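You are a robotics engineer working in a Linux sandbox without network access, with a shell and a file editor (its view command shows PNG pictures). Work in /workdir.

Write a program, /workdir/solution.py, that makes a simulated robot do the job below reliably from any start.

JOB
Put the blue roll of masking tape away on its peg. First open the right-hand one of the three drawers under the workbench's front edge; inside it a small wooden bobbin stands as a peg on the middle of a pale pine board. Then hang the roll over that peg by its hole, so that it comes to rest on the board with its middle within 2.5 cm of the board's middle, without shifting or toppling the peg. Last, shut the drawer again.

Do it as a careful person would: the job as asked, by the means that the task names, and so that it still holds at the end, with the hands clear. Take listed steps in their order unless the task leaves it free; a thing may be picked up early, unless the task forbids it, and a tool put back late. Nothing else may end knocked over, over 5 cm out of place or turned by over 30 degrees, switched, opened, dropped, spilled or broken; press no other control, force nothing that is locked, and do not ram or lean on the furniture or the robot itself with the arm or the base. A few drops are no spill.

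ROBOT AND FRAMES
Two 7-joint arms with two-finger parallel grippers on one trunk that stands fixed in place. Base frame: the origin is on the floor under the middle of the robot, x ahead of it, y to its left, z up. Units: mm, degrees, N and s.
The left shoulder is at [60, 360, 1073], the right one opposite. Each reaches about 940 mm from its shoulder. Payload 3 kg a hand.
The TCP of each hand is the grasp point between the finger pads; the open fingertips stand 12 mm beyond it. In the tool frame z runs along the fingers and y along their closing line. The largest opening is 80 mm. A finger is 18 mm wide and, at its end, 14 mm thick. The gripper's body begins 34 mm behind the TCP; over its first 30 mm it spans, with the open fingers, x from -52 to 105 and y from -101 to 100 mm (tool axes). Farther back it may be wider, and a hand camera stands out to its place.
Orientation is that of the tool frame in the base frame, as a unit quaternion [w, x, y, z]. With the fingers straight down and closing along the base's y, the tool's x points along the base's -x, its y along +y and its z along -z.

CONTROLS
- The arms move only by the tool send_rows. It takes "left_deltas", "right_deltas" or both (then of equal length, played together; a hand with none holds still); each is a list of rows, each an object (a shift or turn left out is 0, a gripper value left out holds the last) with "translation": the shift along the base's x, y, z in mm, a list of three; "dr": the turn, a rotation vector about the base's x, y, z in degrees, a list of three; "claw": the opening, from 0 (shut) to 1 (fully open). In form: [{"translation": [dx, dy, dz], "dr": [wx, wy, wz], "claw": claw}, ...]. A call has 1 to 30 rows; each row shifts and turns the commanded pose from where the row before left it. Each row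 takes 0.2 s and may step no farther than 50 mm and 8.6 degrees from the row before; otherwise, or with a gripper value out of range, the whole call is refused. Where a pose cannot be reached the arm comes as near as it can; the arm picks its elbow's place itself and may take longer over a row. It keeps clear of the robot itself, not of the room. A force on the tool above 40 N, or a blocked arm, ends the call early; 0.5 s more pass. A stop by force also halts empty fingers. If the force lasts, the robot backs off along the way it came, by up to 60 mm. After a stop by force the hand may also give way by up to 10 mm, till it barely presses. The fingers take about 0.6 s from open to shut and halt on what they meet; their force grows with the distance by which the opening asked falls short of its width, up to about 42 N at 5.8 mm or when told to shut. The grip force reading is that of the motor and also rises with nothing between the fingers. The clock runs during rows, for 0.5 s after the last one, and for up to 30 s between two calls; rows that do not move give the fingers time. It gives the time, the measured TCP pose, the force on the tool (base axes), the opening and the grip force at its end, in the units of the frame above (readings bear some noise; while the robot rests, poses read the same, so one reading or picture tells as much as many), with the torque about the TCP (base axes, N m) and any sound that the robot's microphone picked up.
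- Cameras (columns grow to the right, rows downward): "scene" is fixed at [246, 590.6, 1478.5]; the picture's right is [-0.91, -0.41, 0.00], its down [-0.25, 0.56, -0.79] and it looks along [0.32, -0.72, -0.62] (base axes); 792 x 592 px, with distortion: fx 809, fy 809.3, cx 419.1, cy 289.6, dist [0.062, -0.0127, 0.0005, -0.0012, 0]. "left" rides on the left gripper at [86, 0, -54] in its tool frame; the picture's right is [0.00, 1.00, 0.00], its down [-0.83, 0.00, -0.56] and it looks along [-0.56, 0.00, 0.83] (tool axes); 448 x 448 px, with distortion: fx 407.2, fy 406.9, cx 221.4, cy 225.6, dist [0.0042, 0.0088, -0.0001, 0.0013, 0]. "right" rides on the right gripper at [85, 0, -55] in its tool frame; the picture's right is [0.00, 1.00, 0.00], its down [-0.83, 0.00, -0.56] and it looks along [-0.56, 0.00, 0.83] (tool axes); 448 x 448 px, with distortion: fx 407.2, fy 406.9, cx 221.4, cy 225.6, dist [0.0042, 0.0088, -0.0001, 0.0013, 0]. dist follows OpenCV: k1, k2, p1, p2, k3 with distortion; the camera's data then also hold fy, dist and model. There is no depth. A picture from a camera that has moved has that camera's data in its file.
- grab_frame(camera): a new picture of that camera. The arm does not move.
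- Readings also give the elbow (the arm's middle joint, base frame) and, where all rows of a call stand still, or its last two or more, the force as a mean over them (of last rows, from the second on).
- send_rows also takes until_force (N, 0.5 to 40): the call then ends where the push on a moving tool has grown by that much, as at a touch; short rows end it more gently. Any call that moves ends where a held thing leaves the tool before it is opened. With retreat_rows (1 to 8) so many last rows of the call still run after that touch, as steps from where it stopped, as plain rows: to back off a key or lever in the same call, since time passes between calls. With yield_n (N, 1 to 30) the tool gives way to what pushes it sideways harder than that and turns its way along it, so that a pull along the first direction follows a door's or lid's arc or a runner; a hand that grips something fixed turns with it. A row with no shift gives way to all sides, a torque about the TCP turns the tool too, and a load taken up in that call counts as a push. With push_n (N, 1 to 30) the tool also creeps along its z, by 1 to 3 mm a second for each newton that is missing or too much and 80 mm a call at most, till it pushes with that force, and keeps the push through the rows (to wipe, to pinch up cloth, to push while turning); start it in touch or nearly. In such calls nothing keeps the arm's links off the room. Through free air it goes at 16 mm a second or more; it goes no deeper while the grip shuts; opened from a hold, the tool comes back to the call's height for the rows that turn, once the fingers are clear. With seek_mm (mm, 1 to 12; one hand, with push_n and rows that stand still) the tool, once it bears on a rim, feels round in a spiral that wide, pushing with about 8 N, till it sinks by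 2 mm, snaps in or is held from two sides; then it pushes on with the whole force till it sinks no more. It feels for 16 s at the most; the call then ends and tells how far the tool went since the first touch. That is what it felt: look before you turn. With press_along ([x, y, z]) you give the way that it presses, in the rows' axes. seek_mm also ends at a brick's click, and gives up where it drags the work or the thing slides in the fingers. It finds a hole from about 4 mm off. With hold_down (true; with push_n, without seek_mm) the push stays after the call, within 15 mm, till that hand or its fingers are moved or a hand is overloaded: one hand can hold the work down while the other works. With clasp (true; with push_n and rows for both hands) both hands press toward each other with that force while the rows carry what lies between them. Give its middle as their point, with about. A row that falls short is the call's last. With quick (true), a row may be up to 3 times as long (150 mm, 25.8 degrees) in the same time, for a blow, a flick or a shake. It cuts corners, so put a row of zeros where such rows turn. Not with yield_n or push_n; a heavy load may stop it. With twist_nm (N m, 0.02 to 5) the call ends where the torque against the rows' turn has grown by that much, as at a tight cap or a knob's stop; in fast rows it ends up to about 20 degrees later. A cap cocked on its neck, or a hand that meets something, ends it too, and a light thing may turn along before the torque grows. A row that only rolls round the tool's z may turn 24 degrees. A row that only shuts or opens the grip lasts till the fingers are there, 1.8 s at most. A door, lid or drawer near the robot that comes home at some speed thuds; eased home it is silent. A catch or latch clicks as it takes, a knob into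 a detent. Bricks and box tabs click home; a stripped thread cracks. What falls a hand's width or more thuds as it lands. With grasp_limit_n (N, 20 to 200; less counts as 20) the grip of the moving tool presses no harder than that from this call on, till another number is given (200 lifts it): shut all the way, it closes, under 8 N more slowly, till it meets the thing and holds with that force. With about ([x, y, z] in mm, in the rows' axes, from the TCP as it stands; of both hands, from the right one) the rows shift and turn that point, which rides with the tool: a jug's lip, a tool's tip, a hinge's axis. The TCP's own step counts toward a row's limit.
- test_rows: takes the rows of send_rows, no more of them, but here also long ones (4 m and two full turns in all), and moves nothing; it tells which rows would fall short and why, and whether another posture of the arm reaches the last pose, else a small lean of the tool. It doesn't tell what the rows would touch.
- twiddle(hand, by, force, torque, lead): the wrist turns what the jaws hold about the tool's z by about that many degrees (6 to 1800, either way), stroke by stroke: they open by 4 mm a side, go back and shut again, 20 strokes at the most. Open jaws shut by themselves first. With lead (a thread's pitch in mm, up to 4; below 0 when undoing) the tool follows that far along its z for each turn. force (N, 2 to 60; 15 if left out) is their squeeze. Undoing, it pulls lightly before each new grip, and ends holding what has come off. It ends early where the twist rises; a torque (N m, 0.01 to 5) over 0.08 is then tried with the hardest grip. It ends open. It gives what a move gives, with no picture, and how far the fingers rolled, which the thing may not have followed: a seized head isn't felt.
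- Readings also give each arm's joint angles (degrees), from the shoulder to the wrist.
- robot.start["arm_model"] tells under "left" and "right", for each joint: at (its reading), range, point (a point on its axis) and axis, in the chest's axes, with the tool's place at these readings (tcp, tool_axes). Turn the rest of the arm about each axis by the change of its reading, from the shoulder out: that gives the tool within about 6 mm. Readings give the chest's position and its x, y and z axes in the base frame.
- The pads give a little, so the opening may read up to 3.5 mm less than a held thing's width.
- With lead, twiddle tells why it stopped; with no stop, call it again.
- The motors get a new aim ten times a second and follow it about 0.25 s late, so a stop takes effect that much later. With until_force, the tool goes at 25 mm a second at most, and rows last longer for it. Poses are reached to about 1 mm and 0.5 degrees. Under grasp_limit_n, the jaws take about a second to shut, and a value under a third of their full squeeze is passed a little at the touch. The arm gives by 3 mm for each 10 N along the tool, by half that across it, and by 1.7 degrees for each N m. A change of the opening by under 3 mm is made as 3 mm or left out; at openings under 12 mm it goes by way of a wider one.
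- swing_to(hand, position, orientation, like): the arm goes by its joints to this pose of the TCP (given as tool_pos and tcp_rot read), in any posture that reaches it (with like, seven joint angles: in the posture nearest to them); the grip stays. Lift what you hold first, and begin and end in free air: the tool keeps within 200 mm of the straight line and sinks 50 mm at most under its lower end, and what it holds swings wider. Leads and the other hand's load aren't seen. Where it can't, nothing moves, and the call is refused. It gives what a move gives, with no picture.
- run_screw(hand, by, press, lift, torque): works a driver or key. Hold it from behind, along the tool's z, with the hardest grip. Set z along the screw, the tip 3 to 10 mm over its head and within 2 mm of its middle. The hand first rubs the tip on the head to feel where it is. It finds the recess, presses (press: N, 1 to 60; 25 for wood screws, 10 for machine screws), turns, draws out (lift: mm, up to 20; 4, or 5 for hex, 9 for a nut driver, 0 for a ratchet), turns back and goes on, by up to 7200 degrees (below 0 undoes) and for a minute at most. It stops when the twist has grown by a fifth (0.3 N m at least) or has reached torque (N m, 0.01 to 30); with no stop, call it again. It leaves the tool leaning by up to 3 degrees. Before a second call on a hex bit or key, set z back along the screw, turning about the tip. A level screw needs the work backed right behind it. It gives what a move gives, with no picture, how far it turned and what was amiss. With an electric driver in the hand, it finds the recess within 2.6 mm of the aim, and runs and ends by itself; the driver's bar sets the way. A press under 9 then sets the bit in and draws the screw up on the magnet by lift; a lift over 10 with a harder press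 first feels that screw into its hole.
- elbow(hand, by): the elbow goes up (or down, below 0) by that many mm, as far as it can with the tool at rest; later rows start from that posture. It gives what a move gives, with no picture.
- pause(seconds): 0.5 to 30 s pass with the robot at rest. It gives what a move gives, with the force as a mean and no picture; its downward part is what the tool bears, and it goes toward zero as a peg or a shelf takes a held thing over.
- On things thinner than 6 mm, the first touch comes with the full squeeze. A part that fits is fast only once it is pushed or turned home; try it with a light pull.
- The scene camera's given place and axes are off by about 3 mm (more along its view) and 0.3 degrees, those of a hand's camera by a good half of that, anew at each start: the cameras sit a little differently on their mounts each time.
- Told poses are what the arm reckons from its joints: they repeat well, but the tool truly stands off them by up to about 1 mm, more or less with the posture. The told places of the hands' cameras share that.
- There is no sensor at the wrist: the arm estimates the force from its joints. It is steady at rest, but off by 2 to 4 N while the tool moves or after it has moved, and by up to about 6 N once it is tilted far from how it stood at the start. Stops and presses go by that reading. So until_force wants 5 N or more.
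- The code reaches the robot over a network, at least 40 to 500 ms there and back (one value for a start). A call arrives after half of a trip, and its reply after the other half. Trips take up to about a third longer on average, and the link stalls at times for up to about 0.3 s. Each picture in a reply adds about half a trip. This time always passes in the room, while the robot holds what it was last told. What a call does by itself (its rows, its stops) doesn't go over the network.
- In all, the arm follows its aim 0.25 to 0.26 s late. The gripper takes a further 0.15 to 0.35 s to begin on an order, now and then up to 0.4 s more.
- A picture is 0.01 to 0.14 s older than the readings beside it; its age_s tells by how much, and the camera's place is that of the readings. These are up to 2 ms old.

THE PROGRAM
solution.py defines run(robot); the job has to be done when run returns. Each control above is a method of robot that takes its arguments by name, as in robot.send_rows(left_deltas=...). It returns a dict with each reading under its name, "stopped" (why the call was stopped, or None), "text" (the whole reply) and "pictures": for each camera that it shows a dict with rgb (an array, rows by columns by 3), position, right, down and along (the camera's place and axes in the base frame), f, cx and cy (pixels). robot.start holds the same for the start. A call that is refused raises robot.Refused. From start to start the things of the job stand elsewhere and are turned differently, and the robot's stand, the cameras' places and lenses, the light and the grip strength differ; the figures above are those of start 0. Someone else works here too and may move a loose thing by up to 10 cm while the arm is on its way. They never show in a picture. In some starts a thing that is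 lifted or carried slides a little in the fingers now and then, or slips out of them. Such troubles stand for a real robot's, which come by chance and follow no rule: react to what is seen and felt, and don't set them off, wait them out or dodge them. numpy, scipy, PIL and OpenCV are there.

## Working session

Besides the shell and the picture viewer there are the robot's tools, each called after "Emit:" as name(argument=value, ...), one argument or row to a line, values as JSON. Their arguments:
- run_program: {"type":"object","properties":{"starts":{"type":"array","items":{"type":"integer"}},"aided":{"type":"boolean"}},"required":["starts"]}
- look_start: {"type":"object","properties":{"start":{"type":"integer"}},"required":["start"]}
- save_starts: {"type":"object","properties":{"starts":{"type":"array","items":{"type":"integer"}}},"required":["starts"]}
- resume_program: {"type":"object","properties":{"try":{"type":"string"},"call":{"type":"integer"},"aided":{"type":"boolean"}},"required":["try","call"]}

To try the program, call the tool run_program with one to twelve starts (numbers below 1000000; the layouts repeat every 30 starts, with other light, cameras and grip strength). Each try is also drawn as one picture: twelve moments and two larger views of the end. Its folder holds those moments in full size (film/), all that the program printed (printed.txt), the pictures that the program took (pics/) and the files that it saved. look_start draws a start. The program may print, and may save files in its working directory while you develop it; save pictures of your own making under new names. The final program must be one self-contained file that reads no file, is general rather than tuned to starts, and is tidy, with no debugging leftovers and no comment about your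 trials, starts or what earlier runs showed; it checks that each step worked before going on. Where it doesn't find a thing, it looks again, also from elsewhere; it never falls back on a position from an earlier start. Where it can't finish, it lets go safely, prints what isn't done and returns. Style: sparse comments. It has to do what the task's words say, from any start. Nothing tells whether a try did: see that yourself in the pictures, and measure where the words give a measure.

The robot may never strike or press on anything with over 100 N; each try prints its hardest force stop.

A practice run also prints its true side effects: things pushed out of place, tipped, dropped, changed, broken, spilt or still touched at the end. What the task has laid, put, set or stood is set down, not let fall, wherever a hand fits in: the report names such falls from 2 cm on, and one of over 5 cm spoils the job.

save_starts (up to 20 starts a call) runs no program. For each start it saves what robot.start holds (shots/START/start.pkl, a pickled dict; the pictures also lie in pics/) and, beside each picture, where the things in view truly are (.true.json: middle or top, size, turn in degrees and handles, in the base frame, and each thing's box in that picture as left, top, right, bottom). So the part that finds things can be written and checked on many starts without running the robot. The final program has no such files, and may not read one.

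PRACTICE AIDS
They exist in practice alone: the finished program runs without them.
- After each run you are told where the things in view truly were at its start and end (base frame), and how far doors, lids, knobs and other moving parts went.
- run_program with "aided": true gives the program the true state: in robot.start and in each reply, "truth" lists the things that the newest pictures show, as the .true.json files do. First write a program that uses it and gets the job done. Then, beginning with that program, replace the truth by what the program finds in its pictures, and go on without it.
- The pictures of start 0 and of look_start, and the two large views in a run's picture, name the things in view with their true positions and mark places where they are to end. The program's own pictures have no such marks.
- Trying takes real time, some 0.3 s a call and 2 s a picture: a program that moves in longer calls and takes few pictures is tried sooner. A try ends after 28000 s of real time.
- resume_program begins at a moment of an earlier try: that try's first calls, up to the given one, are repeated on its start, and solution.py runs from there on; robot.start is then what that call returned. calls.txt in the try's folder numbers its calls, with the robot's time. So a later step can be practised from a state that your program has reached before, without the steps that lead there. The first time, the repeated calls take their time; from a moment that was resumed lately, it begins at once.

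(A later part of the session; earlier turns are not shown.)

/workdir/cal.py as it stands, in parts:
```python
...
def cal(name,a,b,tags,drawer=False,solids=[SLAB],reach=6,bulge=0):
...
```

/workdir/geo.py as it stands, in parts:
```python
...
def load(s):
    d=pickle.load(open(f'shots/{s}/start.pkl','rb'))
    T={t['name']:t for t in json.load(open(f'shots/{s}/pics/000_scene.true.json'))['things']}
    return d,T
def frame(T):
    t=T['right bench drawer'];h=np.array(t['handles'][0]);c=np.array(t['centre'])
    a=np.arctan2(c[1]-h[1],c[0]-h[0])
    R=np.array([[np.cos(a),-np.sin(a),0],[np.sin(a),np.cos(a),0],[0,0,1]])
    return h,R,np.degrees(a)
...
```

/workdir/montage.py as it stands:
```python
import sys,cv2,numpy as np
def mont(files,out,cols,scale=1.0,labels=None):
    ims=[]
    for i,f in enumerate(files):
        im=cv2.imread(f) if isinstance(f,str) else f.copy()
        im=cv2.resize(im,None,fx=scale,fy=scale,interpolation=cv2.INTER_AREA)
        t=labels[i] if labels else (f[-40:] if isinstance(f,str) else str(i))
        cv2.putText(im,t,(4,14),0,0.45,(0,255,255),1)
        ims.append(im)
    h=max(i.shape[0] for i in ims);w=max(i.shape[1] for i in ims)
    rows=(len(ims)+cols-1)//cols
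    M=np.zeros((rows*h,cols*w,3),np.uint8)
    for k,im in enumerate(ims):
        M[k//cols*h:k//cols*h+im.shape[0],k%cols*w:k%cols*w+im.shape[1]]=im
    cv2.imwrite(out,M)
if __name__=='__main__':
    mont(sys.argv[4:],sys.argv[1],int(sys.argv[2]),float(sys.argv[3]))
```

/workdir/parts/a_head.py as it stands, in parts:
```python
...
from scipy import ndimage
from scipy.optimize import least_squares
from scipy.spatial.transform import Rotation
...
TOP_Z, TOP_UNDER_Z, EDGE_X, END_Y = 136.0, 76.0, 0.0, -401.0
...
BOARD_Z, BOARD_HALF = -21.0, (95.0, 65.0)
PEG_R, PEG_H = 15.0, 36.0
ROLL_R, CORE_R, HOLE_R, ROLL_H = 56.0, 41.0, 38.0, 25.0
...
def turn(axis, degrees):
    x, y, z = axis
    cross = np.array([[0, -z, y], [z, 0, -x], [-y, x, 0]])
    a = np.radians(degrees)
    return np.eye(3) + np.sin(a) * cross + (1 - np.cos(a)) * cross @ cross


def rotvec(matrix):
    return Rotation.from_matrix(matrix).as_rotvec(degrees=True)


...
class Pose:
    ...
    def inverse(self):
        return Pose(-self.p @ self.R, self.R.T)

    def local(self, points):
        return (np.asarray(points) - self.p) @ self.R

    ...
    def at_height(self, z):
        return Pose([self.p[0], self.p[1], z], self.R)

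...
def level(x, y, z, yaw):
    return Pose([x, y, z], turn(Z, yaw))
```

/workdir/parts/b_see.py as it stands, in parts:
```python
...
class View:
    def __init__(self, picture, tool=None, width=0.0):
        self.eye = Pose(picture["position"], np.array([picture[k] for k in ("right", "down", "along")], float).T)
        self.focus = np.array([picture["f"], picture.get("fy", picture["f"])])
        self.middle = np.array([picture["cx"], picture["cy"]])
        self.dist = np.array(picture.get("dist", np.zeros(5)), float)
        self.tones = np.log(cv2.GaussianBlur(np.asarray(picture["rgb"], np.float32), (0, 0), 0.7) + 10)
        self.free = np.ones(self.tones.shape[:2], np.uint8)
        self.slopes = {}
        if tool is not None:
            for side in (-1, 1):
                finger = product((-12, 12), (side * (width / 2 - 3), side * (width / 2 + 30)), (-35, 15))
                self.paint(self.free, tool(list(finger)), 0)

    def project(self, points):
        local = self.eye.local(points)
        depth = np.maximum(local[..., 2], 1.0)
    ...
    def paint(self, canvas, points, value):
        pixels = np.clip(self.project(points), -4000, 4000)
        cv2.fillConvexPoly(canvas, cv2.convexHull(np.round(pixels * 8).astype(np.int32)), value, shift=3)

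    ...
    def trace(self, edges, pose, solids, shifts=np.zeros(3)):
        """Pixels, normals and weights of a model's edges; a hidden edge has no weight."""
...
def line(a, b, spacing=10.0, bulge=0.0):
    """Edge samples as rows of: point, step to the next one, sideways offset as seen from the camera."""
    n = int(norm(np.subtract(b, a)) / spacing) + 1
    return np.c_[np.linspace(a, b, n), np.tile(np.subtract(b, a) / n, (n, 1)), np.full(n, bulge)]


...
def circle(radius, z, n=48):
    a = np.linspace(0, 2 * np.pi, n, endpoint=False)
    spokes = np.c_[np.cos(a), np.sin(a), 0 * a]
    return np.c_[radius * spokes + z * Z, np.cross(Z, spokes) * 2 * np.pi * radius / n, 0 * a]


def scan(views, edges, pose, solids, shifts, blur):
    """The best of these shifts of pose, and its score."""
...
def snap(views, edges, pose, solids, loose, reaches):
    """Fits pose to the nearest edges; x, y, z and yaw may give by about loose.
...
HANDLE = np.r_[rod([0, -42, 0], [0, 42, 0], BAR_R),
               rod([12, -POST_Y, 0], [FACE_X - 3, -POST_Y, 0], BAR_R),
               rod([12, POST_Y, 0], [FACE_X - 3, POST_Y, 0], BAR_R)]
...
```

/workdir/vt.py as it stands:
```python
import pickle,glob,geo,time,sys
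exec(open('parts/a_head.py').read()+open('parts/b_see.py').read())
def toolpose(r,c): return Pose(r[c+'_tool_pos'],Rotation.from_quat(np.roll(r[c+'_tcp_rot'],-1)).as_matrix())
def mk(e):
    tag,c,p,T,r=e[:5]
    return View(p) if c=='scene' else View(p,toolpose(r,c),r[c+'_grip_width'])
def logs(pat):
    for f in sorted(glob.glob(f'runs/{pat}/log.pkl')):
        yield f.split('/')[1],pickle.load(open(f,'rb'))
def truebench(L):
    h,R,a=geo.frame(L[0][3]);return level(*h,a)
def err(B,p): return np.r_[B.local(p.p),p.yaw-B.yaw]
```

```bash
cd /workdir && cat >> vt.py <<'EOF'
from montage import mont
def overlay(e,v,items,k=2,g=0.7):
    im=cv2.resize(e[2]['rgb'][:,:,::-1],None,fx=k,fy=k,interpolation=cv2.INTER_CUBIC)
    im=(255*(im/255.)**g).astype(np.uint8)
    for E,P,S in items:
        px,_,w=v.trace(E,P,S)
        for u in px[w>0]: cv2.circle(im,tuple(((u*k+(k-1)/2)*16).astype(int)),12,(0,255,0),-1,cv2.LINE_AA,4)
    return im
EOF
cat > t2.py <<'EOF'
from vt import *
E=np.vstack([HANDLE,line([36,-241,70],[36,241,70]),line([58,-217,62],[58,217,62]),line([58,217,62],[300,217,62]),line([58,230,62],[300,230,62]),line([58,-217,62],[400,-217,62]),line([58,-217,-46],[400,-217,-46]),line([58,217,-46],[400,217,-46]),line([36,241,70],[50,241,70],3)])
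ims=[]
for n,L in logs('005_start[2]'):
    B=truebench(L)
    for e in L:
        if e[0] in('rim','inside') or e[0]=='carried' and e[1]=='scene':
            ims.append(overlay(e,mk(e),[(E,Pose(e[3]['right bench drawer']['handles'][0],B.R),[])],k=2 if e[1]!='scene' else 1.1))
mont(ims,'v/a.png',3,0.75)
EOF
python t2.py
```

```text
(no output)
```

View /workdir/v/a.png

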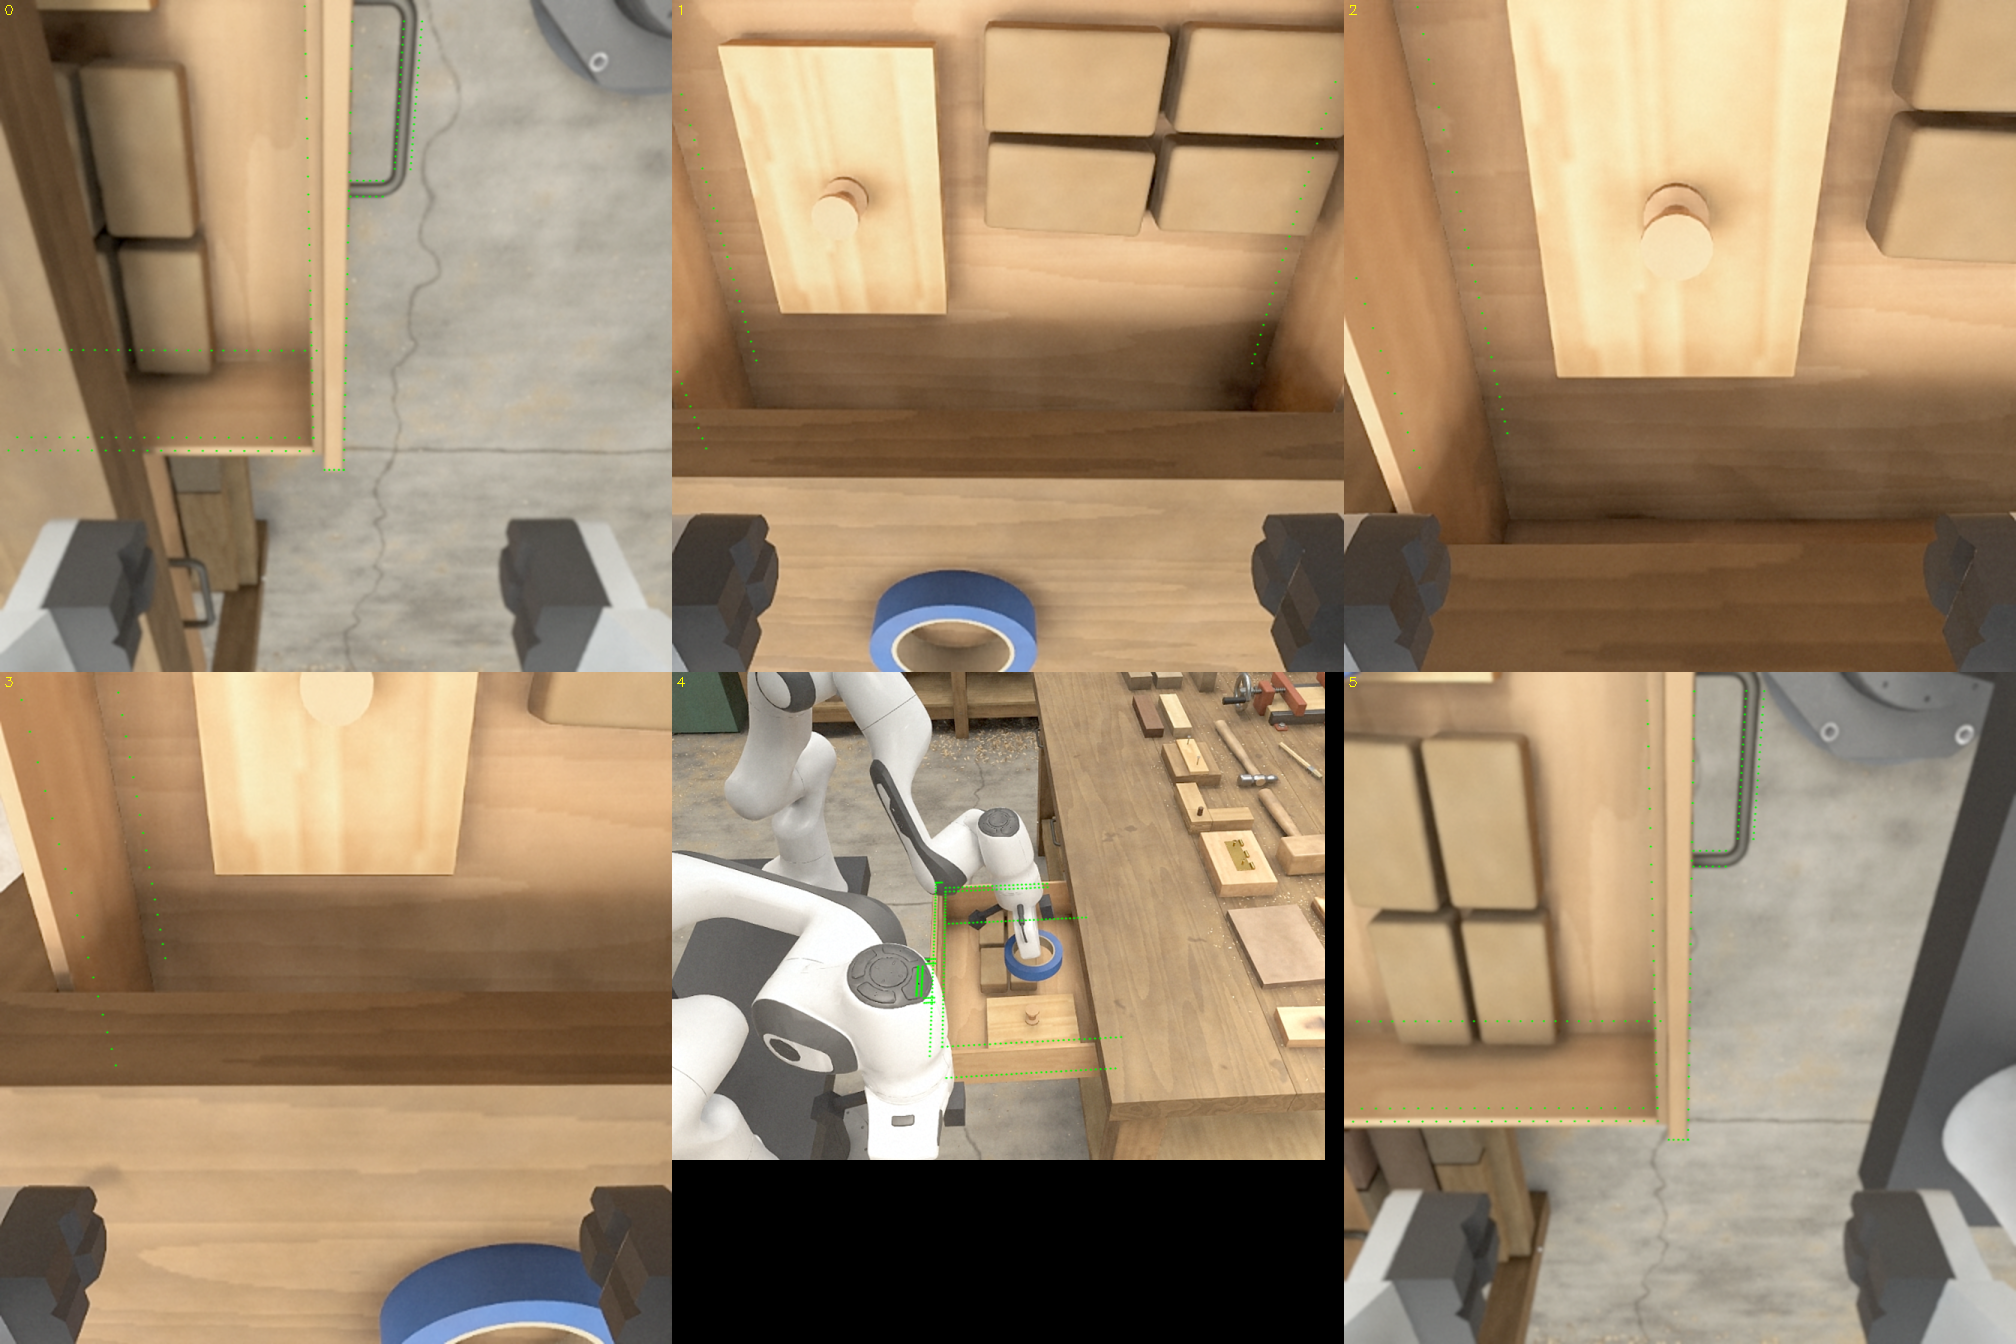

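```bash
cd /workdir && cat > cal2.py <<'EOF'
from cal import *
t=['rim','inside']
for s in (-1,1):
  cal('wall in',[70,228*s,58],[170 if s>0 else 350,228*s,58],t,True,[],reach=4)
  cal('floor',[70,228*s,-46],[350,228*s,-46],t,True,[],reach=4)
t=['after','handle','close','rim','survey']
for s in(-1,1):
    cal('bar',[2,-40,0],[2,40,0],t,True,[],bulge=5*s,reach=5)
EOF
python cal2.py '005_*'
cat >> parts/b_see.py <<'EOF'


def grid(xs, ys):
    return np.array(list(product(xs, ys, [0.0])))


def rectangle(x, y):
    corners = [[x, y, 0], [x, -y, 0], [-x, -y, 0], [-x, y, 0], [x, y, 0]]
    return np.vstack([line(a, b, 6) for a, b in zip(corners, corners[1:])])


BOARD = rectangle(*BOARD_HALF)
PEG = np.r_[circle(PEG_R, PEG_H), circle(PEG_R, 0)[10:39]]


def find_board(views, drawer):
    """The middle of the board's top, or None."""
    places = grid(np.arange(140, 400, 3), np.arange(-165, 166, 3))
    _, pose = scan(views, np.r_[BOARD, PEG[::3]], drawer @ Pose(Z * BOARD_Z), [], places, 2.5)
    pose, seen, matched = snap(views, BOARD, pose, [], (10, 10, 3, 5), (8, 4, 4))
    return pose, matched.sum(), seen.sum()


def find_peg(views, board):
    places = grid(np.arange(-50, 51, 1.5), np.arange(-40, 41, 1.5))
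    _, pose = scan(views, PEG, board, [], places, 1.5)
    pose, seen, matched = snap(views, PEG, pose, [], (5, 5, 0.1, 0.1), (3, 3))
    return pose, matched.sum(), seen.sum()
EOF
cat > t3.py <<'EOF'
from vt import *
for n,L in logs('00[45]_*'):
    B=truebench(L);es=[e for e in L if e[0]=='inside'];T=es[-1][3]
    Dr=Pose(T['right bench drawer']['handles'][0],B.R)
    b=T['beech bobbin'];P=Pose([*b['centre'][:2],b['foot_top_z'][0]],B.R)
    for k in ([0],[1],[0,1]):
        V=[mk(es[i]) for i in k];t=time.time()
        p,m,s=find_board(V,Dr);q,m2,s2=find_peg(V,p)
        print(n,k,err(P,p),'%.0f %.2f'%(m,m/s),err(P,q),'%.0f %.2f'%(m2,m2/s2),'t %.1f'%(time.time()-t))
EOF
python t3.py
```

```text
wall in 21 off [-0.  -0.7 -1.9] +- [18.8  1.   1.5] rms 0.9
floor 35 off [ -0.   -5.  -10.9] +- [32.4  1.2  2.6] rms 1.6
wall in 14 off [-0.   1.1 -1.4] +- [23.4  2.4  2.8] rms 1.2
floor 24 off [  0.   20.7 -30.7] +- [33.3  2.5  4.1] rms 1.7
bar 78 off [-2.2 -0.  -0.3] +- [ 0.4 38.7  0.3] rms 1.9
bar 82 off [0.  0.1 1.1] +- [ 0.5 53.   0.5] rms 2.6
004_start0 [0] [-7.1  0.4  0.2 -0.2] 101 0.94 [-6.8  0.3  0.2 -0.2] 35 0.86 t 0.5
004_start0 [1] [-0.1  0.9 -1.2 -0.2] 103 0.95 [ 0.3  0.8 -1.2 -0.2] 29 0.86 t 0.5
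004_start0 [0, 1] [-7.1  0.8  0.2 -0.2] 174 0.81 [-2.4 -0.4  0.2 -0.2] 54 0.72 t 0.9
004_start16 [0] [-3.2  2.9 -1.1  0.3] 102 0.94 [-2.9  2.3 -1.1  0.3] 35 0.93 t 0.6
004_start16 [1] [-0.8 -1.9 -0.8 -0. ] 98 0.93 [-0.1 -1.8 -0.8 -0. ] 30 0.96 t 0.5
004_start16 [0, 1] [-2.9  2.2 -0.4 -0.1] 160 0.75 [-3.   2.5 -0.4 -0.1] 50 0.72 t 1.0Traceback (most recent call last):
  File "/workdir/t3.py", line 3, in <module>
    B=truebench(L);es=[e for e in L if e[0]=='inside'];T=es[-1][3]
                                                         ~~^^^^
IndexError: list index out of range
```

```bash
cd /workdir && sed -i "s/00\[45\]_/005_/" t3.py && python t3.py; python - <<'EOF'
import pickle
for r in ('004_start0','005_start1'):
  L=pickle.load(open(f'runs/{r}/log.pkl','rb'))
  for e in L:
    if e[0]=='inside': print(e[1],e[2]['position'],e[2]['age_s'],e[4][e[1]+'_tool_pos'],e[4]['clock'])
EOF
head -30 runs/005_start1/moves.txt | cut -c1-200
```

```text
005_start1 [0] [-3.3  0.9 -1.5  0.1] 104 0.96 [-3.   0.8 -1.5  0.1] 33 0.90 t 0.6
005_start1 [1] [-2.   1.  -1.5 -0. ] 82 0.98 [-1.6  1.1 -1.5 -0. ] 52 0.95 t 0.5
005_start1 [0, 1] [-3.1  1.  -1.1 -0. ] 186 0.97 [-2.   1.1 -1.1 -0. ] 85 0.93 t 0.9
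005_start16 [0] [-3.9  3.2 -0.9  0.1] 103 0.95 [-3.5  3.1 -0.9  0.1] 30 0.92 t 0.6
005_start16 [1] [-3.2  2.7 -1.5  0.1] 104 0.96 [-2.8  2.7 -1.5  0.1] 46 0.99 t 0.5
005_start16 [0, 1] [-3.3  2.8 -1.7  0.1] 205 0.95 [-2.6  2.8 -1.7  0.1] 76 0.96 t 1.0
005_start2 [0] [-3.8  1.3  0.9 -0.2] 104 0.96 [-1.9  0.5  0.9 -0.2] 28 0.77 t 0.5
005_start2 [1] [-2.9  2.2  0.  -0.2] 80 0.98 [-3.1  2.5  0.  -0.2] 51 0.90 t 0.6
005_start2 [0, 1] [-3.8  1.9  1.1 -0.2] 185 0.97 [-3.5  2.2  1.1 -0.2] 80 0.86 t 0.9
005_start23 [0] [-2.   2.4 -1.8 -0.2] 103 0.96 [-1.3  2.2 -1.8 -0.2] 29 0.94 t 0.5
005_start23 [1] [-1.9  2.7 -0.9 -0.2] 103 0.95 [-1.3  2.6 -0.9 -0.2] 42 0.98 t 0.5
005_start23 [0, 1] [-1.9  2.7 -1.2 -0.2] 206 0.96 [-1.2  2.5 -1.2 -0.2] 72 0.97 t 1.0
005_start24 [0] [-1.5 -2.9  0.7 -0.2] 103 0.95 [-1.  -2.9  0.7 -0.2] 32 0.95 t 0.5
005_start24 [1] [-1.1 -1.9  0.2 -0.3] 102 0.94 [-0.6 -1.7  0.2 -0.3] 48 1.00 t 0.5
005_start24 [0, 1] [-1.4 -2.2  0.9 -0.2] 205 0.95 [-1.  -1.9  0.9 -0.2] 80 0.98 t 1.1
005_start26 [0] [-3.3  0.4  0.3 -0.2] 103 0.97 [-2.8  0.3  0.3 -0.2] 29 0.94 t 0.5
005_start26 [1] [-2.7  0.9  0.3 -0.3] 102 0.94 [-1.7  0.9  0.3 -0.3] 42 0.99 t 0.5
005_start26 [0, 1] [-3.   0.8  0.6 -0.2] 206 0.96 [-2.1  0.7  0.6 -0.2] 71 0.97 t 1.0
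005_start29 [0] [-0.8 -0.7 -0.4 -0.2] 106 0.98 [-0.7 -0.9 -0.4 -0.2] 31 0.93 t 0.5
005_start29 [1] [-0.4  0.2 -1.  -0.1] 103 0.95 [ 0.1  0.2 -1.  -0.1] 48 1.00 t 0.5
005_start29 [0, 1] [-0.7 -0.1 -0.4 -0.1] 206 0.95 [-0.3 -0.  -0.4 -0.1] 78 0.97 t 1.0
005_start3 [0] [-1.6  1.3 -1.2  0.1] 105 0.97 [-0.1  0.6 -1.2  0.1] 32 0.93 t 0.5
005_start3 [1] [-2.   2.  -1.4  0.1] 103 0.95 [-1.1  2.1 -1.4  0.1] 46 0.92 t 0.5
005_start3 [0, 1] [-2.   1.8 -1.1  0.1] 206 0.95 [-1.5  1.8 -1.1  0.1] 79 0.94 t 1.0
005_start5 [0] [-0.9 -1.  -1.1 -0.3] 77 0.96 [-0.8 -1.2 -1.1 -0.3] 34 0.84 t 0.5
005_start5 [1] [-0.5 -0.6 -2.4 -0.2] 64 0.94 [-0.1 -0.4 -2.4 -0.2] 56 0.86 t 0.5
005_start5 [0, 1] [-0.7 -0.9 -1.8 -0.2] 142 0.96 [-0.4 -0.7 -1.8 -0.2] 89 0.85 t 1.0
005_start6 [0] [ 0.  -3.5  0.2  0.1] 101 0.94 [ 0.5 -3.5  0.2  0.1] 29 0.92 t 0.6
005_start6 [1] [ 0.2 -2.7 -1.1  0. ] 103 0.95 [ 0.8 -2.4 -1.1  0. ] 44 1.00 t 0.5
005_start6 [0, 1] [-0.1 -3.  -0.3  0.1] 205 0.95 [ 0.3 -2.7 -0.3  0.1] 72 0.96 t 1.0
005_start7 [0] [-2.2  5.1 -1.9 -0.2] 104 0.96 [-2.6  4.7 -1.9 -0.2] 34 0.93 t 0.6
005_start7 [1] [-1.4  4.9 -3.4 -0.2] 80 0.98 [-1.3  4.9 -3.4 -0.2] 49 0.89 t 0.5
005_start7 [0, 1] [-1.9  4.8 -3.  -0.2] 185 0.97 [-1.5  4.8 -3.  -0.2] 82 0.89 t 1.0
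005_start8 [0] [ 0.1 -0.1  0.9  0.2] 103 0.95 [ 0.3 -0.6  0.9  0.2] 30 0.89 t 0.5
005_start8 [1] [-0.1 -0.1 -0.   0.2] 101 0.94 [ 0.1 -0.  -0.   0.2] 45 0.92 t 0.5
005_start8 [0, 1] [-0.1 -0.2  0.4  0.2] 207 0.96 [-0.  -0.1  0.4  0.2] 75 0.90 t 1.0
left [ 302.  -156.6 1046. ] 0.037 [389.7, -152.8, 990.5] 58.1
right [ 223.8 -162.1 1046.9] 0.024 [309.6, -156.9, 990.7] 65.7
2.2 left send_rows [ 399.9  210.7 1180. ] F [1.4 0.9 0.6] w 80.1 q [ 19. -34.   4. 135.   2.  79.   7.] None []
4.2 right send_rows [ 400.3 -210.  1179.7] F [-0.1 -1.4 -0.4] w 80.1 q [ 13. -35.   9. 136.   5.  79.   4.] None []
8.0 left swing_to [ 399.9  479.9 1129.6] F [ 1.6 -0.4 -0.5] w 80.1 q [-19. -36.  -0. 144.  -0.  72. -19.] None []
11.2 right swing_to [ 496.    34.5 1058.7] F [0.5 0.5 3.7] w 80.1 q [ 48.  -1.  -1. 132. -85.  37.  24.] None []
12.6 right send_rows [ 496.2   34.2 1058.8] F [0.6 0.4 3.7] w 39.9 q [ 48.  -1.  -1. 132. -85.  37.  24.] None []
15.5 right send_rows [496.3  34.5 731. ] F [0.5 0.1 3.6] w 39.9 q [  51.   42.   -2.  119. -119.   44.   70.] None []
17.5 right send_rows [540.7  35.9 731.4] F [0.5 1.1 4.9] w 39.9 q [  56.   50.   -6.  114. -124.   61.   79.] None []
19.8 right send_rows [565.1  35.  730.7] F [-0.2  1.9  4.3] w 39.9 q [  58.   55.   -8.  110. -125.   70.   81.] None []
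21.6 right send_rows [566.   35.3 731.4] F [0.9 0.7 5.8] w 9.9 q [  58.   55.   -8.  110. -125.   70.   81.] None []
23.6 right send_rows [512.8  34.1 733.3] F [10.5  4.   5.5] w 9.9 q [  52.   44.   -3.  117. -121.   48.   73.] None []
25.8 right send_rows [449.4  32.9 733.5] F [11.5  1.7  7.2] w 9.9 q [  54.   39.    0.  124. -116.   48.   72.] None []
27.8 right send_rows [389.2  31.6 733.8] F [11.8  2.5  2.9] w 9.9 q [  59.   37.    2.  130. -112.   51.   75.] None []
28.8 right send_rows [389.   31.6 733.8] F [ 6.1 -0.2  5.1] w 9.9 q [  59.   37.    2.  130. -112.   51.   75.] None []
30.6 right send_rows [389.   31.5 733.8] F [0.7 0.6 2. ] w 39.9 q [  59.   37.    2.  130. -112.   51.   75.] None []
31.9 right send_rows [363.3  32.5 744.2] F [1.5 0.9 2.9] w 39.9 q [  60.   34.    4.  134. -110.   52.   76.] None []
35.0 right send_rows [ 367.5   31.6 1059.5] F [1.3 0.8 2.4] w 39.9 q [ 56. -14.   6. 145. -77.  47.  27.] None []
38.1 right swing_to [ 432.8  133.  1059. ] F [-2.5 -1.4  1.5] w 39.9 q [ 50.  13.   3. 104.  -1.  64. -38.] None []
39.5 right send_rows [ 432.9  132.7 1059. ] F [-2.7 -1.4  1.3] w 59.7 q [ 50.  13.   3. 104.  -1.  64. -38.] None []
42.3 right send_rows [433.9 133.  823. ] F [-1.1 -1.2  0.2] w 59.7 q [ 51.  33.   2. 112.  -2.  36. -38.] None []
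44.7 right send_rows [433.9 132.9 784.6] F [-1.8 -1.1  0.2] w 59.7 q [ 51.  37.   2. 111.  -2.  32. -37.] None []
46.9 right send_rows [434.2 132.7 784.8] F [ 0.  -0.3  0.8] w 21.9 q [ 51.  37.   2. 111.  -2.  32. -37.] None []
49.1 right send_rows [379.2 131.5 784.8] F [8.9 0.7 0.1] w 21.9 q [ 54.  34.   3. 118.  -3.  28. -32.] None []
51.3 right send_rows [317.4 129.8 784.9] F [9.2 2.1 0.4] w 21.9 q [ 60.  30.   2. 125.  -2.  24. -28.] None []
53.3 right send_rows [259.3 128.7 785. ] F [7.8 0.9 1. ] w 21.9 q [ 65.  27.   2. 130.  -3.  22. -21.] None []
54.3 right send_rows [259.3 128.7 785. ] F [4.3 0.1 1.5] w 21.9 q [ 65.  27.   2. 130.  -3.  22. -21.] None []
56.1 right send_rows [259.3 128.6 784.9] F [-1.   0.2  1. ] w 60.0 q [ 65.  27.   2. 130.  -3.  23. -21.] None []
58.5 right send_rows [ 256.4  128.5 1059.6] F [-0.7  0.1  0. ] w 60.0 q [ 62.  -3.   6. 124.   0.  59. -24.] None []
61.9 right swing_to [ 399.7 -480.6 1129.8] F [-1.8 -0.3  0.7] w 60.0 q [-19. -36.  -0. 144.  -0.  72. -19.] None []
64.7 left swing_to [ 384.2   31.8 1059.2] F [0.6 1.8 0. ] w 80.1 q [ 46. -14.  -1. 136.  -0.  58.  47.] None []
65.7 left send_rows [ 384.    31.6 1059.3] F [0.3 1.7 0.3] w 80.1 q [ 46. -14.  -1. 136.  -0.  58.  47.] None []Traceback (most recent call last):
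  File "<stdin>", line 5, in <module>
KeyError: 'scene_tool_pos'
```

```bash
cd /workdir && sed -i 's/from scipy.optimize import least_squares/from scipy.optimize import least_squares, minimize/' parts/a_head.py && python - <<'EOF'
s=open('parts/b_see.py').read()
s=s.replace("""                self.paint(self.free, tool(list(finger)), 0)
""","""                self.paint(self.free, tool(list(finger)), 0)
        red, green, blue = np.moveaxis(self.tones, -1, 0)
        self.blue = self.free * (blue - red > 0.25) * (blue - green > 0.12)
""")
s+='''

DRUM = np.r_[circle(ROLL_R, ROLL_H / 2), circle(ROLL_R, -ROLL_H / 2)][:, :3]
CORE = circle(CORE_R, ROLL_H / 2)[:, :3]


def overlap(view, roll):
    """How well a roll at this pose accounts for the blue round it, from 0 to 1."""
    shape = np.zeros_like(view.free)
    view.paint(shape, roll(DRUM), 1)
    if roll.local(view.eye.p)[2] > ROLL_H / 2:
        view.paint(shape, roll(CORE), 0)
    shape &= view.free
    x, y, w, h = cv2.boundingRect(shape)
    near = np.s_[max(y - h // 2, 0):y + h + h // 2, max(x - w // 2, 0):x + w + w // 2]
    return np.count_nonzero(shape & view.blue) / (np.count_nonzero((shape | view.blue)[near]) + 60)


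def fit_roll(views, guess, loose):
    """The roll's pose near guess and its overlap; x, y, z and the two tilts may give by about loose."""
    spread = np.diag(loose)[np.nonzero(loose)]

    def posed(v):
        change = v @ spread
        return guess @ Pose(change[:3], turn(Y, change[4]) @ turn(X, change[3]))

    def match(v):
        return np.mean([overlap(view, posed(v)) for view in views])

    best = np.zeros(len(spread))
    for size in (1.0, 0.4, 0.15):
        options = {"initial_simplex": np.r_[[best], best + size * np.eye(len(best))], "xatol": 0.02, "fatol": 1e-3}
        best = minimize(lambda v: 0.002 * v @ v - match(v), best, method="Nelder-Mead", options=options).x
    return match(best), posed(best)


def find_roll(view, bench, heights):
    """The best-fitting roll that lies flat at one of these heights of the bench frame."""
    count, _, stats, middles = cv2.connectedComponentsWithStats(view.blue)
    fits = [(0.0, None)]
    for blob in 1 + np.argsort(-stats[1:, cv2.CC_STAT_AREA])[:3]:
        if stats[blob, cv2.CC_STAT_AREA] > 300:
            for z in heights:
                place = view.at_height(middles[blob], bench.p[2] + z + ROLL_H / 2)[0]
                fits.append(fit_roll([view], Pose(place, bench.R), (30, 30, 0, 0, 0)))
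    return max(fits, key=lambda fit: fit[0])
'''
open('parts/b_see.py','w').write(s)
EOF
cat > t4.py <<'EOF'
from vt import *
for n,L in logs('005_*'):
    B=truebench(L)
    for e in L:
        T=e[3];c=np.array(T['masking tape']['centre']);t=time.time()
        if e[0] in('survey','roll','roll2','placed'):
            v=mk(e);m,p=find_roll(v,B,[TOP_Z] if e[0]!='placed' else [BOARD_Z])
            if p is None: print(n,e[0],e[1],'none');continue
            m2,q=fit_roll([v],p,(15,15,15,10,10))
            print(n,e[0],e[1],'%.2f'%m,(p.p-c)@B.R,'| %.2f'%m2,(q.p-c)@B.R,rotvec(B.R.T@q.R),'t %.1f'%(time.time()-t))
        if e[0] in('gripped','lifted','carried','over','down') and e[1]!='scene':
            v=mk(e);tool=toolpose(e[4],e[1])
            if e[0]=='gripped':
                y=tool.R[:,1];hold=tool.inverse()@level(*c,np.degrees(np.arctan2(-y[0],y[1])))
            m,p=fit_roll([v],tool@hold,(6,4,6,2,15))
            print(n,e[0],e[1],'%.2f'%m,(p.p-c)@B.R,rotvec((tool@hold).R.T@p.R),'true tilt',T['masking tape']['tilt'],'shift',(tool@hold).local(c),'t %.1f'%(time.time()-t))
EOF
python t4.py
```

```text
005_start1 survey left 0.88 [-2.5  0.3 -2.5] | 0.91 [-3.6  1.7 -0.4] [-1.4  3.4  0. ] t 0.1
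005_start1 survey right 0.92 [ 3.  -3.  -2.5] | 0.93 [ 7.3 -1.2 -5.6] [ 0.9  0.6 -0. ] t 0.1
005_start1 survey scene 0.91 [ 2.4 -5.4 -2.5] | 0.93 [ 3.1 -6.7 -3.4] [ 0.9  0.4 -0. ] t 0.1
005_start1 roll right 0.93 [-1.4 -3.1 -2.5] | 0.97 [-2.4 -3.  -0.2] [-0.6 -0.6 -0. ] t 0.1
005_start1 roll2 right 0.95 [-0.3 -2.9 -2.5] | 0.98 [-2.5 -2.8  0.3] [-0.2 -0.3 -0. ] t 0.1
005_start1 gripped right 0.99 [-3.4 -2.2  0.7] [ 0.4  0.2 -0. ] true tilt 0 shift [-0.  0.  0.] t 0.0
005_start1 lifted right 0.99 [-3.  -2.8  0.2] [ 1.   0.6 -0. ] true tilt 0 shift [ 0.1  1.1 -0.1] t 0.0
005_start1 carried right 0.99 [-3.2 -2.1  1.6] [-0.2 -0.1 -0. ] true tilt 0 shift [ 0.1 -0.1 -0.6] t 0.0
005_start1 over right 0.99 [-3.7 -2.2  1.3] [ 0.7 -2.8  0. ] true tilt 2 shift [ 0.2  0.1 -0.7] t 0.0
005_start1 down right 0.99 [-3.4 -3.   0.6] [ 0.7 -0.7  0. ] true tilt 0 shift [ 0.3  0.6 -0.3] t 0.0
005_start1 placed right 0.94 [-2.3 -3.3 -0.5] | 0.95 [-2.1 -3.4 -1.2] [-0.7 -1.2 -0. ] t 0.1
005_start16 survey left 0.83 [-1.8  4.6 -2.5] | 0.86 [ 5.9  1.3 -6.2] [-0.5  3.   0. ] t 0.1
005_start16 survey right 0.79 [-1.4 -1.7 -2.5] | 0.83 [ 5.4 -0.2 -5.9] [-0.5  3.2  0. ] t 0.1
005_start16 survey scene 0.86 [ 4.2 -7.  -2.5] | 0.89 [ 8.2 -0.4 -7.6] [-1.5  1.7  0. ] t 0.1
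005_start16 roll left 0.97 [-1.1 -0.9 -2.5] | 0.98 [-0.4 -0.8 -3.3] [ 0.  -0.1  0. ] t 0.1
005_start16 roll left 0.97 [-2.1  2.  -2.5] | 0.97 [-1.9  2.  -2.7] [-0.1 -0.4 -0. ] t 0.1
005_start16 roll left 0.97 [-2.3  1.8 -2.5] | 0.97 [-2.1  1.7 -2.9] [-0.3 -0.5 -0. ] t 0.1
005_start16 roll2 left 0.99 [-1.9  2.1 -2.5] | 0.99 [-1.8  2.  -2.4] [-0.3 -0.2 -0. ] t 0.1
005_start16 gripped left 0.96 [-1.7  2.3 -2.2] [ 0.2  0.4 -0. ] true tilt 0 shift [-0.  0.  0.] t 0.1
005_start16 lifted left 0.97 [-1.8  1.9 -2.1] [ 0.2 -0.2  0. ] true tilt 0 shift [ 0.7  0.  -0.7] t 0.0
005_start16 carried left 0.97 [-2.6  1.8 -2. ] [-0.2  0.   0. ] true tilt 1 shift [ 0.6 -0.4  0.4] t 0.0
005_start16 over left 0.93 [ 1.9  5.4 -7.3] [ -2.3 -52.5  -1.1] true tilt 58 shift [-0.3 -0.5  3.1] t 0.1
005_start16 down left 0.61 [ 6.1  5.6 -4.1] [-0.6 -4.5 -0. ] true tilt 4 shift [ 0.8  0.1 -3.2] t 0.0
005_start16 placed left 0.94 [-4.4  1.2 -0.5] | 0.95 [-3.5  1.  -1.8] [-0.2 -0.3 -0. ] t 0.1
005_start2 survey left 0.89 [ 1.4  0.1 -1.5] | 0.91 [ 6.9 -1.4 -5.3] [ 0.5  0.8 -0. ] t 0.1
005_start2 survey right 0.88 [ 3.3  0.7 -1.5] | 0.90 [ 4.7  1.5 -2.1] [-1.1  1.3  0. ] t 0.1
005_start2 survey scene 0.86 [-4.   8.2 -1.5] | 0.87 [-3.8  8.8 -2. ] [-2.4 -0.7 -0. ] t 0.1
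005_start2 roll left 0.91 [-2.1  2.2 -1.5] | 0.97 [-3.3  2.5  1.1] [-0.6 -0.4 -0. ] t 0.1
005_start2 roll2 left 0.95 [-1.2  3.3 -1.5] | 0.99 [-3.6  2.9  1.6] [-0.7 -0.2 -0. ] t 0.1
005_start2 gripped left 1.00 [-3.3  2.6  2. ] [ 0. -0.  0.] true tilt 0 shift [-0.  0.  0.] t 0.1
005_start2 lifted left 0.99 [-3.5  3.1  1.3] [ 0.1  0.1 -0. ] true tilt 0 shift [ 0.3 -0.7  1. ] t 0.0
005_start2 carried left 0.99 [-2.9  2.7  1.1] [-0.   0.3  0. ] true tilt 0 shift [ 0.4 -0.4  0.5] t 0.1
005_start2 over left 0.99 [-3.9  2.4  2.4] [-0.2  0.1  0. ] true tilt 0 shift [ 1.  -0.1 -0.3] t 0.0
005_start2 down left 0.94 [-3.5  3.3  0.9] [ 0.1  0.9 -0. ] true tilt 0 shift [ 0.9 -0.9  0.1] t 0.0
005_start2 placed left 0.93 [-3.2  2.2  0.5] | 0.94 [-3.   2.  -0.4] [-0.1 -1.2 -0. ] t 0.1
005_start23 survey left 0.90 [ 3.1  2.3 -2.5] | 0.93 [ 5.6  0.3 -4.5] [ 0.3 -3.   0. ] t 0.1
005_start23 survey right none
005_start23 survey scene none
005_start24 survey left 0.90 [ 3.5  0.1 -1.5] | 0.91 [ 5.3 -0.9 -3.5] [-0.9 -0.5 -0. ] t 0.1
005_start24 survey right none
005_start24 survey scene 0.20 [1340.3  823.9   -1.5] | 0.34 [1345.   813.    -5.9] [-13.   23.2   2.7] t 0.1
005_start24 roll right 0.92 [ 0.1 -1.4 -1.5] | 0.98 [-1.6 -1.6  0.9] [-0.2 -0.3 -0. ] t 0.1
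005_start24 roll2 right 0.98 [ 5.8 -2.2 -1.5] | 0.99 [ 1.4 -2.3  1.2] [-0.5 -0.6 -0. ] t 0.1
005_start24 roll left 0.89 [ 1.   0.7 -1.5] | 0.97 [-1.   1.7  2.1] [-0.3 -0.7 -0. ] t 0.1
005_start24 roll2 left 0.90 [ 3.6  0.5 -1.5] | 0.99 [-1.3  1.8  3. ] [-0.5 -0.4 -0. ] t 0.1
005_start24 gripped left 0.95 [0.8 2.9 1.7] [ 0.4 -1.   0. ] true tilt 0 shift [-0. -0.  0.] t 0.1
005_start24 lifted left 0.95 [-1.1  2.   2.1] [ 0.5 -0.2  0. ] true tilt 0 shift [0.3 1.1 0. ] t 0.0
005_start24 carried left 0.95 [0.3 1.1 1.6] [ 0.5 -0.7  0. ] true tilt 1 shift [-0.1  1.8  0.3] t 0.1
005_start24 over left 0.85 [3.8 4.6 5.1] [  0.8 -39.6   0.3] true tilt 34 shift [1.9 0.9 3.7] t 0.0
005_start24 down left 0.97 [-2.4  1.3  2.7] [-1.2 -1.  -0. ] true tilt 1 shift [0.7 1.  0.7] t 0.0
005_start24 placed left 0.93 [-1.2  0.1  0.5] | 0.96 [-2.2  0.5  2. ] [-0.5 -0.5 -0. ] t 0.1
005_start26 survey left none
005_start26 survey right 0.87 [ 0.4 -1.5 -2.5] | 0.91 [ 4.3  2.2 -7.7] [-0.6  1.3  0. ] t 0.1
005_start26 survey scene 0.83 [ 10.8 -16.9  -2.5] | 0.84 [ 10.9 -17.   -2. ] [ 1.3  1.1 -0. ] t 0.1
005_start29 survey left 0.81 [ 7.5 -3.4 -1.5] | 0.84 [10.8 -2.3 -3.5] [-3.8  1.3  0. ] t 0.1
005_start29 survey right 0.89 [-0.2  2.8 -1.5] | 0.91 [ 4.4  9.  -6.5] [ 0.1  0.6 -0. ] t 0.1
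005_start29 survey scene 0.90 [ 6.1  3.5 -1.5] | 0.91 [ 5.8  3.8 -1.4] [ 0.5  0.4 -0. ] t 0.1
005_start29 roll right 0.93 [ 0.2  0.7 -1.5] | 0.97 [-0.6  0.8  0.1] [-0.1 -0.5 -0. ] t 0.1
005_start29 roll2 right 0.96 [ 1.   1.6 -1.5] | 0.98 [-0.3  1.3 -0. ] [ 0.2 -0.   0. ] t 0.1
005_start29 gripped right 1.00 [-0.7  0.8  0.3] [ 0.1  0.2 -0. ] true tilt 0 shift [ 0. -0.  0.] t 0.0
005_start29 lifted right 0.99 [-0.9  0.9 -1.1] [ 0.7  0.6 -0. ] true tilt 0 shift [ 0.3 -0.7  1.1] t 0.0
005_start29 carried right 0.99 [-1.4  0.3  0.1] [ 0.4  0.2 -0. ] true tilt 1 shift [0.5 0.1 0.7] t 0.0
005_start29 over right 0.96 [ 5.9  4.1 -3.9] [  1.5 -26.9   0.4] true tilt 24 shift [-1.2 -0.6  2.9] t 0.0
005_start29 down right 0.99 [ 0.1  1.4 -0.8] [ 0.7 -2.3  0. ] true tilt 3 shift [ 0.1 -0.3  0.7] t 0.0
005_start29 placed right 0.95 [-1.2  1.3  0.5] | 0.96 [-0.1  1.  -0.9] [-0.  -1.2 -0. ] t 0.1
005_start3 survey left 0.90 [ 1.3  1.4 -2.5] | 0.92 [ 6.4  0.  -6.9] [ 0.5  0.6 -0. ] t 0.1
005_start3 survey right 0.87 [ 4.8  2.6 -2.5] | 0.89 [ 7.8  4.1 -4.2] [ 3.8  2.7 -0.1] t 0.1
005_start3 survey scene 0.80 [-6.8  3.1 -2.5] | 0.82 [-6.3  2.8 -3. ] [ 1.7  2.7 -0. ] t 0.1
005_start3 roll left 0.96 [ 0.   1.7 -2.5] | 0.98 [-0.9  1.6 -1.4] [-0.3 -0.1 -0. ] t 0.1
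005_start3 roll2 left 0.98 [ 1.8  1.3 -2.5] | 0.99 [-0.4  1.7 -3. ] [ 1.6  1.1 -0. ] t 0.1
005_start3 roll left 0.97 [ 0.7  1.  -2.5] | 0.98 [ 0.3  1.  -1.9] [-0.3 -0.2 -0. ] t 0.1
005_start3 roll left 0.96 [ 0.2  1.2 -2.5] | 0.98 [-0.8  1.3 -1.2] [-0.3 -0.1 -0. ] t 0.1
005_start3 roll2 left 0.96 [ 1.5  1.6 -2.5] | 0.99 [-0.6  1.3 -0.8] [-0.2 -0.1 -0. ] t 0.1
005_start3 gripped left 0.96 [-0.2  1.8 -0.6] [-0.6 -0.4 -0. ] true tilt 0 shift [ 0. -0.  0.] t 0.0
005_start3 lifted left 0.96 [-0.6  1.4 -0. ] [-0.6  0.1  0. ] true tilt 1 shift [-0.8  0.1 -0.2] t 0.1
005_start3 carried left 0.97 [ 1.4  2.1 -1.1] [ 0.3 -0.6  0. ] true tilt 0 shift [-0.4 -0.1 -0.7] t 0.1
005_start3 over left 0.99 [-1.   2.  -0.6] [-0.2  0.   0. ] true tilt 0 shift [-0.6 -0.6  0.1] t 0.1
005_start3 down left 0.98 [-0.5  1.9 -0.3] [-0.5 -0.1 -0. ] true tilt 0 shift [-0.9 -0.4 -0.2] t 0.1
005_start3 placed left 0.96 [-2.   1.3 -0.5] | 0.96 [-0.8  0.9 -2.1] [-0.5 -0.4 -0. ] t 0.1
005_start5 survey left none
005_start5 survey right 0.94 [ 4.8  0.9 -1.5] | 0.94 [ 5.7  1.  -2.5] [-0.1 -1.  -0. ] t 0.1
005_start5 survey scene 0.89 [  4.9 -23.2  -1.5] | 0.90 [  5.2 -22.6  -1.6] [ 0.6  0.1 -0. ] t 0.1
005_start5 roll right 0.86 [ 1.2 -2.1 -1.5] | 0.97 [ 0.1 -1.6  2.8] [-0.6 -0.8 -0. ] t 0.1
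005_start5 roll2 right 0.92 [ 2.7 -1.5 -1.5] | 0.99 [-0.  -1.7  3.3] [-0.2 -0.5 -0. ] t 0.1
005_start5 gripped right 1.00 [-0.7 -1.5  5.4] [ 0.1 -1.8  0. ] true tilt 0 shift [-0.  0.  0.] t 0.0
005_start5 lifted right 1.00 [-0.4 -1.7  4.2] [ 0.3 -0.4  0. ] true tilt 1 shift [ 0.3 -0.1 -0.5] t 0.1
005_start5 carried right 1.00 [-0.4 -1.3  3.2] [ 0.5 -0.7  0. ] true tilt 0 shift [ 0.3 -0.5  0.1] t 0.0
005_start5 over right 0.99 [-1.9 -0.7  8.1] [-0.2 -4.9 -0. ] true tilt 0 shift [ 0.2 -0.7  0.3] t 0.0
005_start5 down right 0.99 [-0.3 -0.6  6.6] [ 0.4 -3.6  0. ] true tilt 0 shift [-0.  -0.7 -0.2] t 0.1
005_start5 placed right 0.92 [ 1.3 -1.6  0.5] | 0.93 [ 1.4 -1.6  0.4] [-0.6 -2.5 -0. ] t 0.1
005_start6 survey left 0.86 [ 1.  -1.7 -1.5] | 0.89 [ 6.4 -0.  -7.3] [-1.4 -2.5 -0. ] t 0.1
005_start6 survey right none
005_start6 survey scene 0.81 [ 2.8  0.3 -1.5] | 0.82 [ 3.   0.3 -2.1] [ 0.9 -0.2  0. ] t 0.1
005_start6 roll left 0.96 [ 0.4 -1.3 -1.5] | 0.97 [ 1.  -1.3 -1.9] [-0.2 -0.4 -0. ] t 0.1
005_start6 roll2 left 0.99 [-0.2 -1.5 -1.5] | 0.99 [-0.4 -1.6 -1.2] [-0.2 -0.1 -0. ] t 0.1
005_start6 gripped left 0.98 [ 2.2 -1.3 -1.1] [-0.3 -0.4 -0. ] true tilt 0 shift [-0.  0. -0.] t 0.1
005_start6 lifted left 0.98 [ 2.2 -0.4 -1.4] [ 0.1 -0.8  0. ] true tilt 0 shift [ 0.  -0.9  1.5] t 0.0
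005_start6 carried left 0.98 [ 2.6  0.2 -1.5] [-1.4 -0.7 -0. ] true tilt 0 shift [-0.5 -0.8  1.2] t 0.0
005_start7 survey left none
005_start7 survey right 0.93 [ 0.5 -1.  -1.5] | 0.94 [ 0.9 -0.6 -2.3] [ 1.5 -0.   0. ] t 0.1
005_start7 survey scene 0.84 [ 4.5 -4.4 -1.5] | 0.87 [ 8.  -5.  -3.2] [ 2.   1.7 -0. ] t 0.1
005_start7 roll left 0.96 [-2.5  4.2 -1.5] | 0.97 [-1.8  4.4 -2.5] [-0.2 -0.9 -0. ] t 0.1
005_start7 roll2 left 0.97 [-2.6  4.  -1.5] | 0.99 [-1.7  4.4 -2.1] [-0.1 -0.6 -0. ] t 0.1
005_start7 gripped left 0.99 [-1.9  4.7 -1.5] [-0.  -0.3 -0. ] true tilt 0 shift [ 0. -0. -0.] t 0.1
005_start7 lifted left 0.99 [-2.6  3.6 -1.6] [-0.1 -0.3 -0. ] true tilt 0 shift [ 1.2 -0.2  1.4] t 0.0
005_start7 carried left 0.99 [ 0.1  5.3 -1.8] [-0.8 -0.9 -0. ] true tilt 0 shift [ 0.3 -0.5  0.6] t 0.0
005_start7 over left 0.99 [ 0.2  4.3 -2.4] [-0.2 -0.3 -0. ] true tilt 0 shift [0.4 0.4 0.7] t 0.0
005_start7 down left 0.99 [ 0.2  5.1 -2.3] [-0.2 -0.5 -0. ] true tilt 0 shift [ 1.1 -0.7 -0.1] t 0.0
005_start7 placed left 0.88 [-2.6  5.7  0.5] | 0.94 [ 0.6  4.6 -4.5] [ 0.1 -1.7  0. ] t 0.1
005_start8 survey left 0.90 [ 8.9 -4.  -2.5] | 0.91 [11.2 -5.5 -4.2] [-0.1 -0.4 -0. ] t 0.1
005_start8 survey right 0.86 [ 7.2  2.5 -2.5] | 0.88 [13.1  4.2 -7.1] [-0.5 -1.4 -0. ] t 0.1
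005_start8 survey scene 0.83 [ 2.6  9.5 -2.5] | 0.84 [ 3.5 10.1 -3.3] [-2.4  0.8  0. ] t 0.1
005_start8 roll left 0.89 [ 2.4  1.7 -2.5] | 0.98 [-0.1  1.8  1. ] [-0.2 -0.7 -0. ] t 0.1
005_start8 roll2 left 0.91 [ 3.7  2.2 -2.5] | 0.99 [-0.4  2.   1.5] [-0.2 -0.4 -0. ] t 0.1
005_start8 gripped left 0.96 [-0.2  2.   1.6] [ 0.1 -0.   0. ] true tilt 0 shift [0. 0. 0.] t 0.0
005_start8 lifted left 0.95 [0.2 2.2 1.8] [ 0.  -0.7  0. ] true tilt 1 shift [ 0.5 -0.5 -0.1] t 0.1
005_start8 carried left 0.96 [1.4 1.5 1. ] [ 0.3 -0.7  0. ] true tilt 0 shift [ 0.1  0.  -0.1] t 0.0
005_start8 over left 0.98 [0.8 2.  1.8] [ 0.6 -0.6  0. ] true tilt 0 shift [ 0.5  0.1 -0.8] t 0.0
005_start8 down left 0.89 [2.9 2.  2. ] [-0.8 -2.2 -0. ] true tilt 0 shift [-0.2 -0.2 -0.3] t 0.0
005_start8 placed left 0.93 [ 1.   0.7 -0.5] | 0.97 [0.1 1.  0.9] [ 0.1 -0.9  0. ] t 0.1
```

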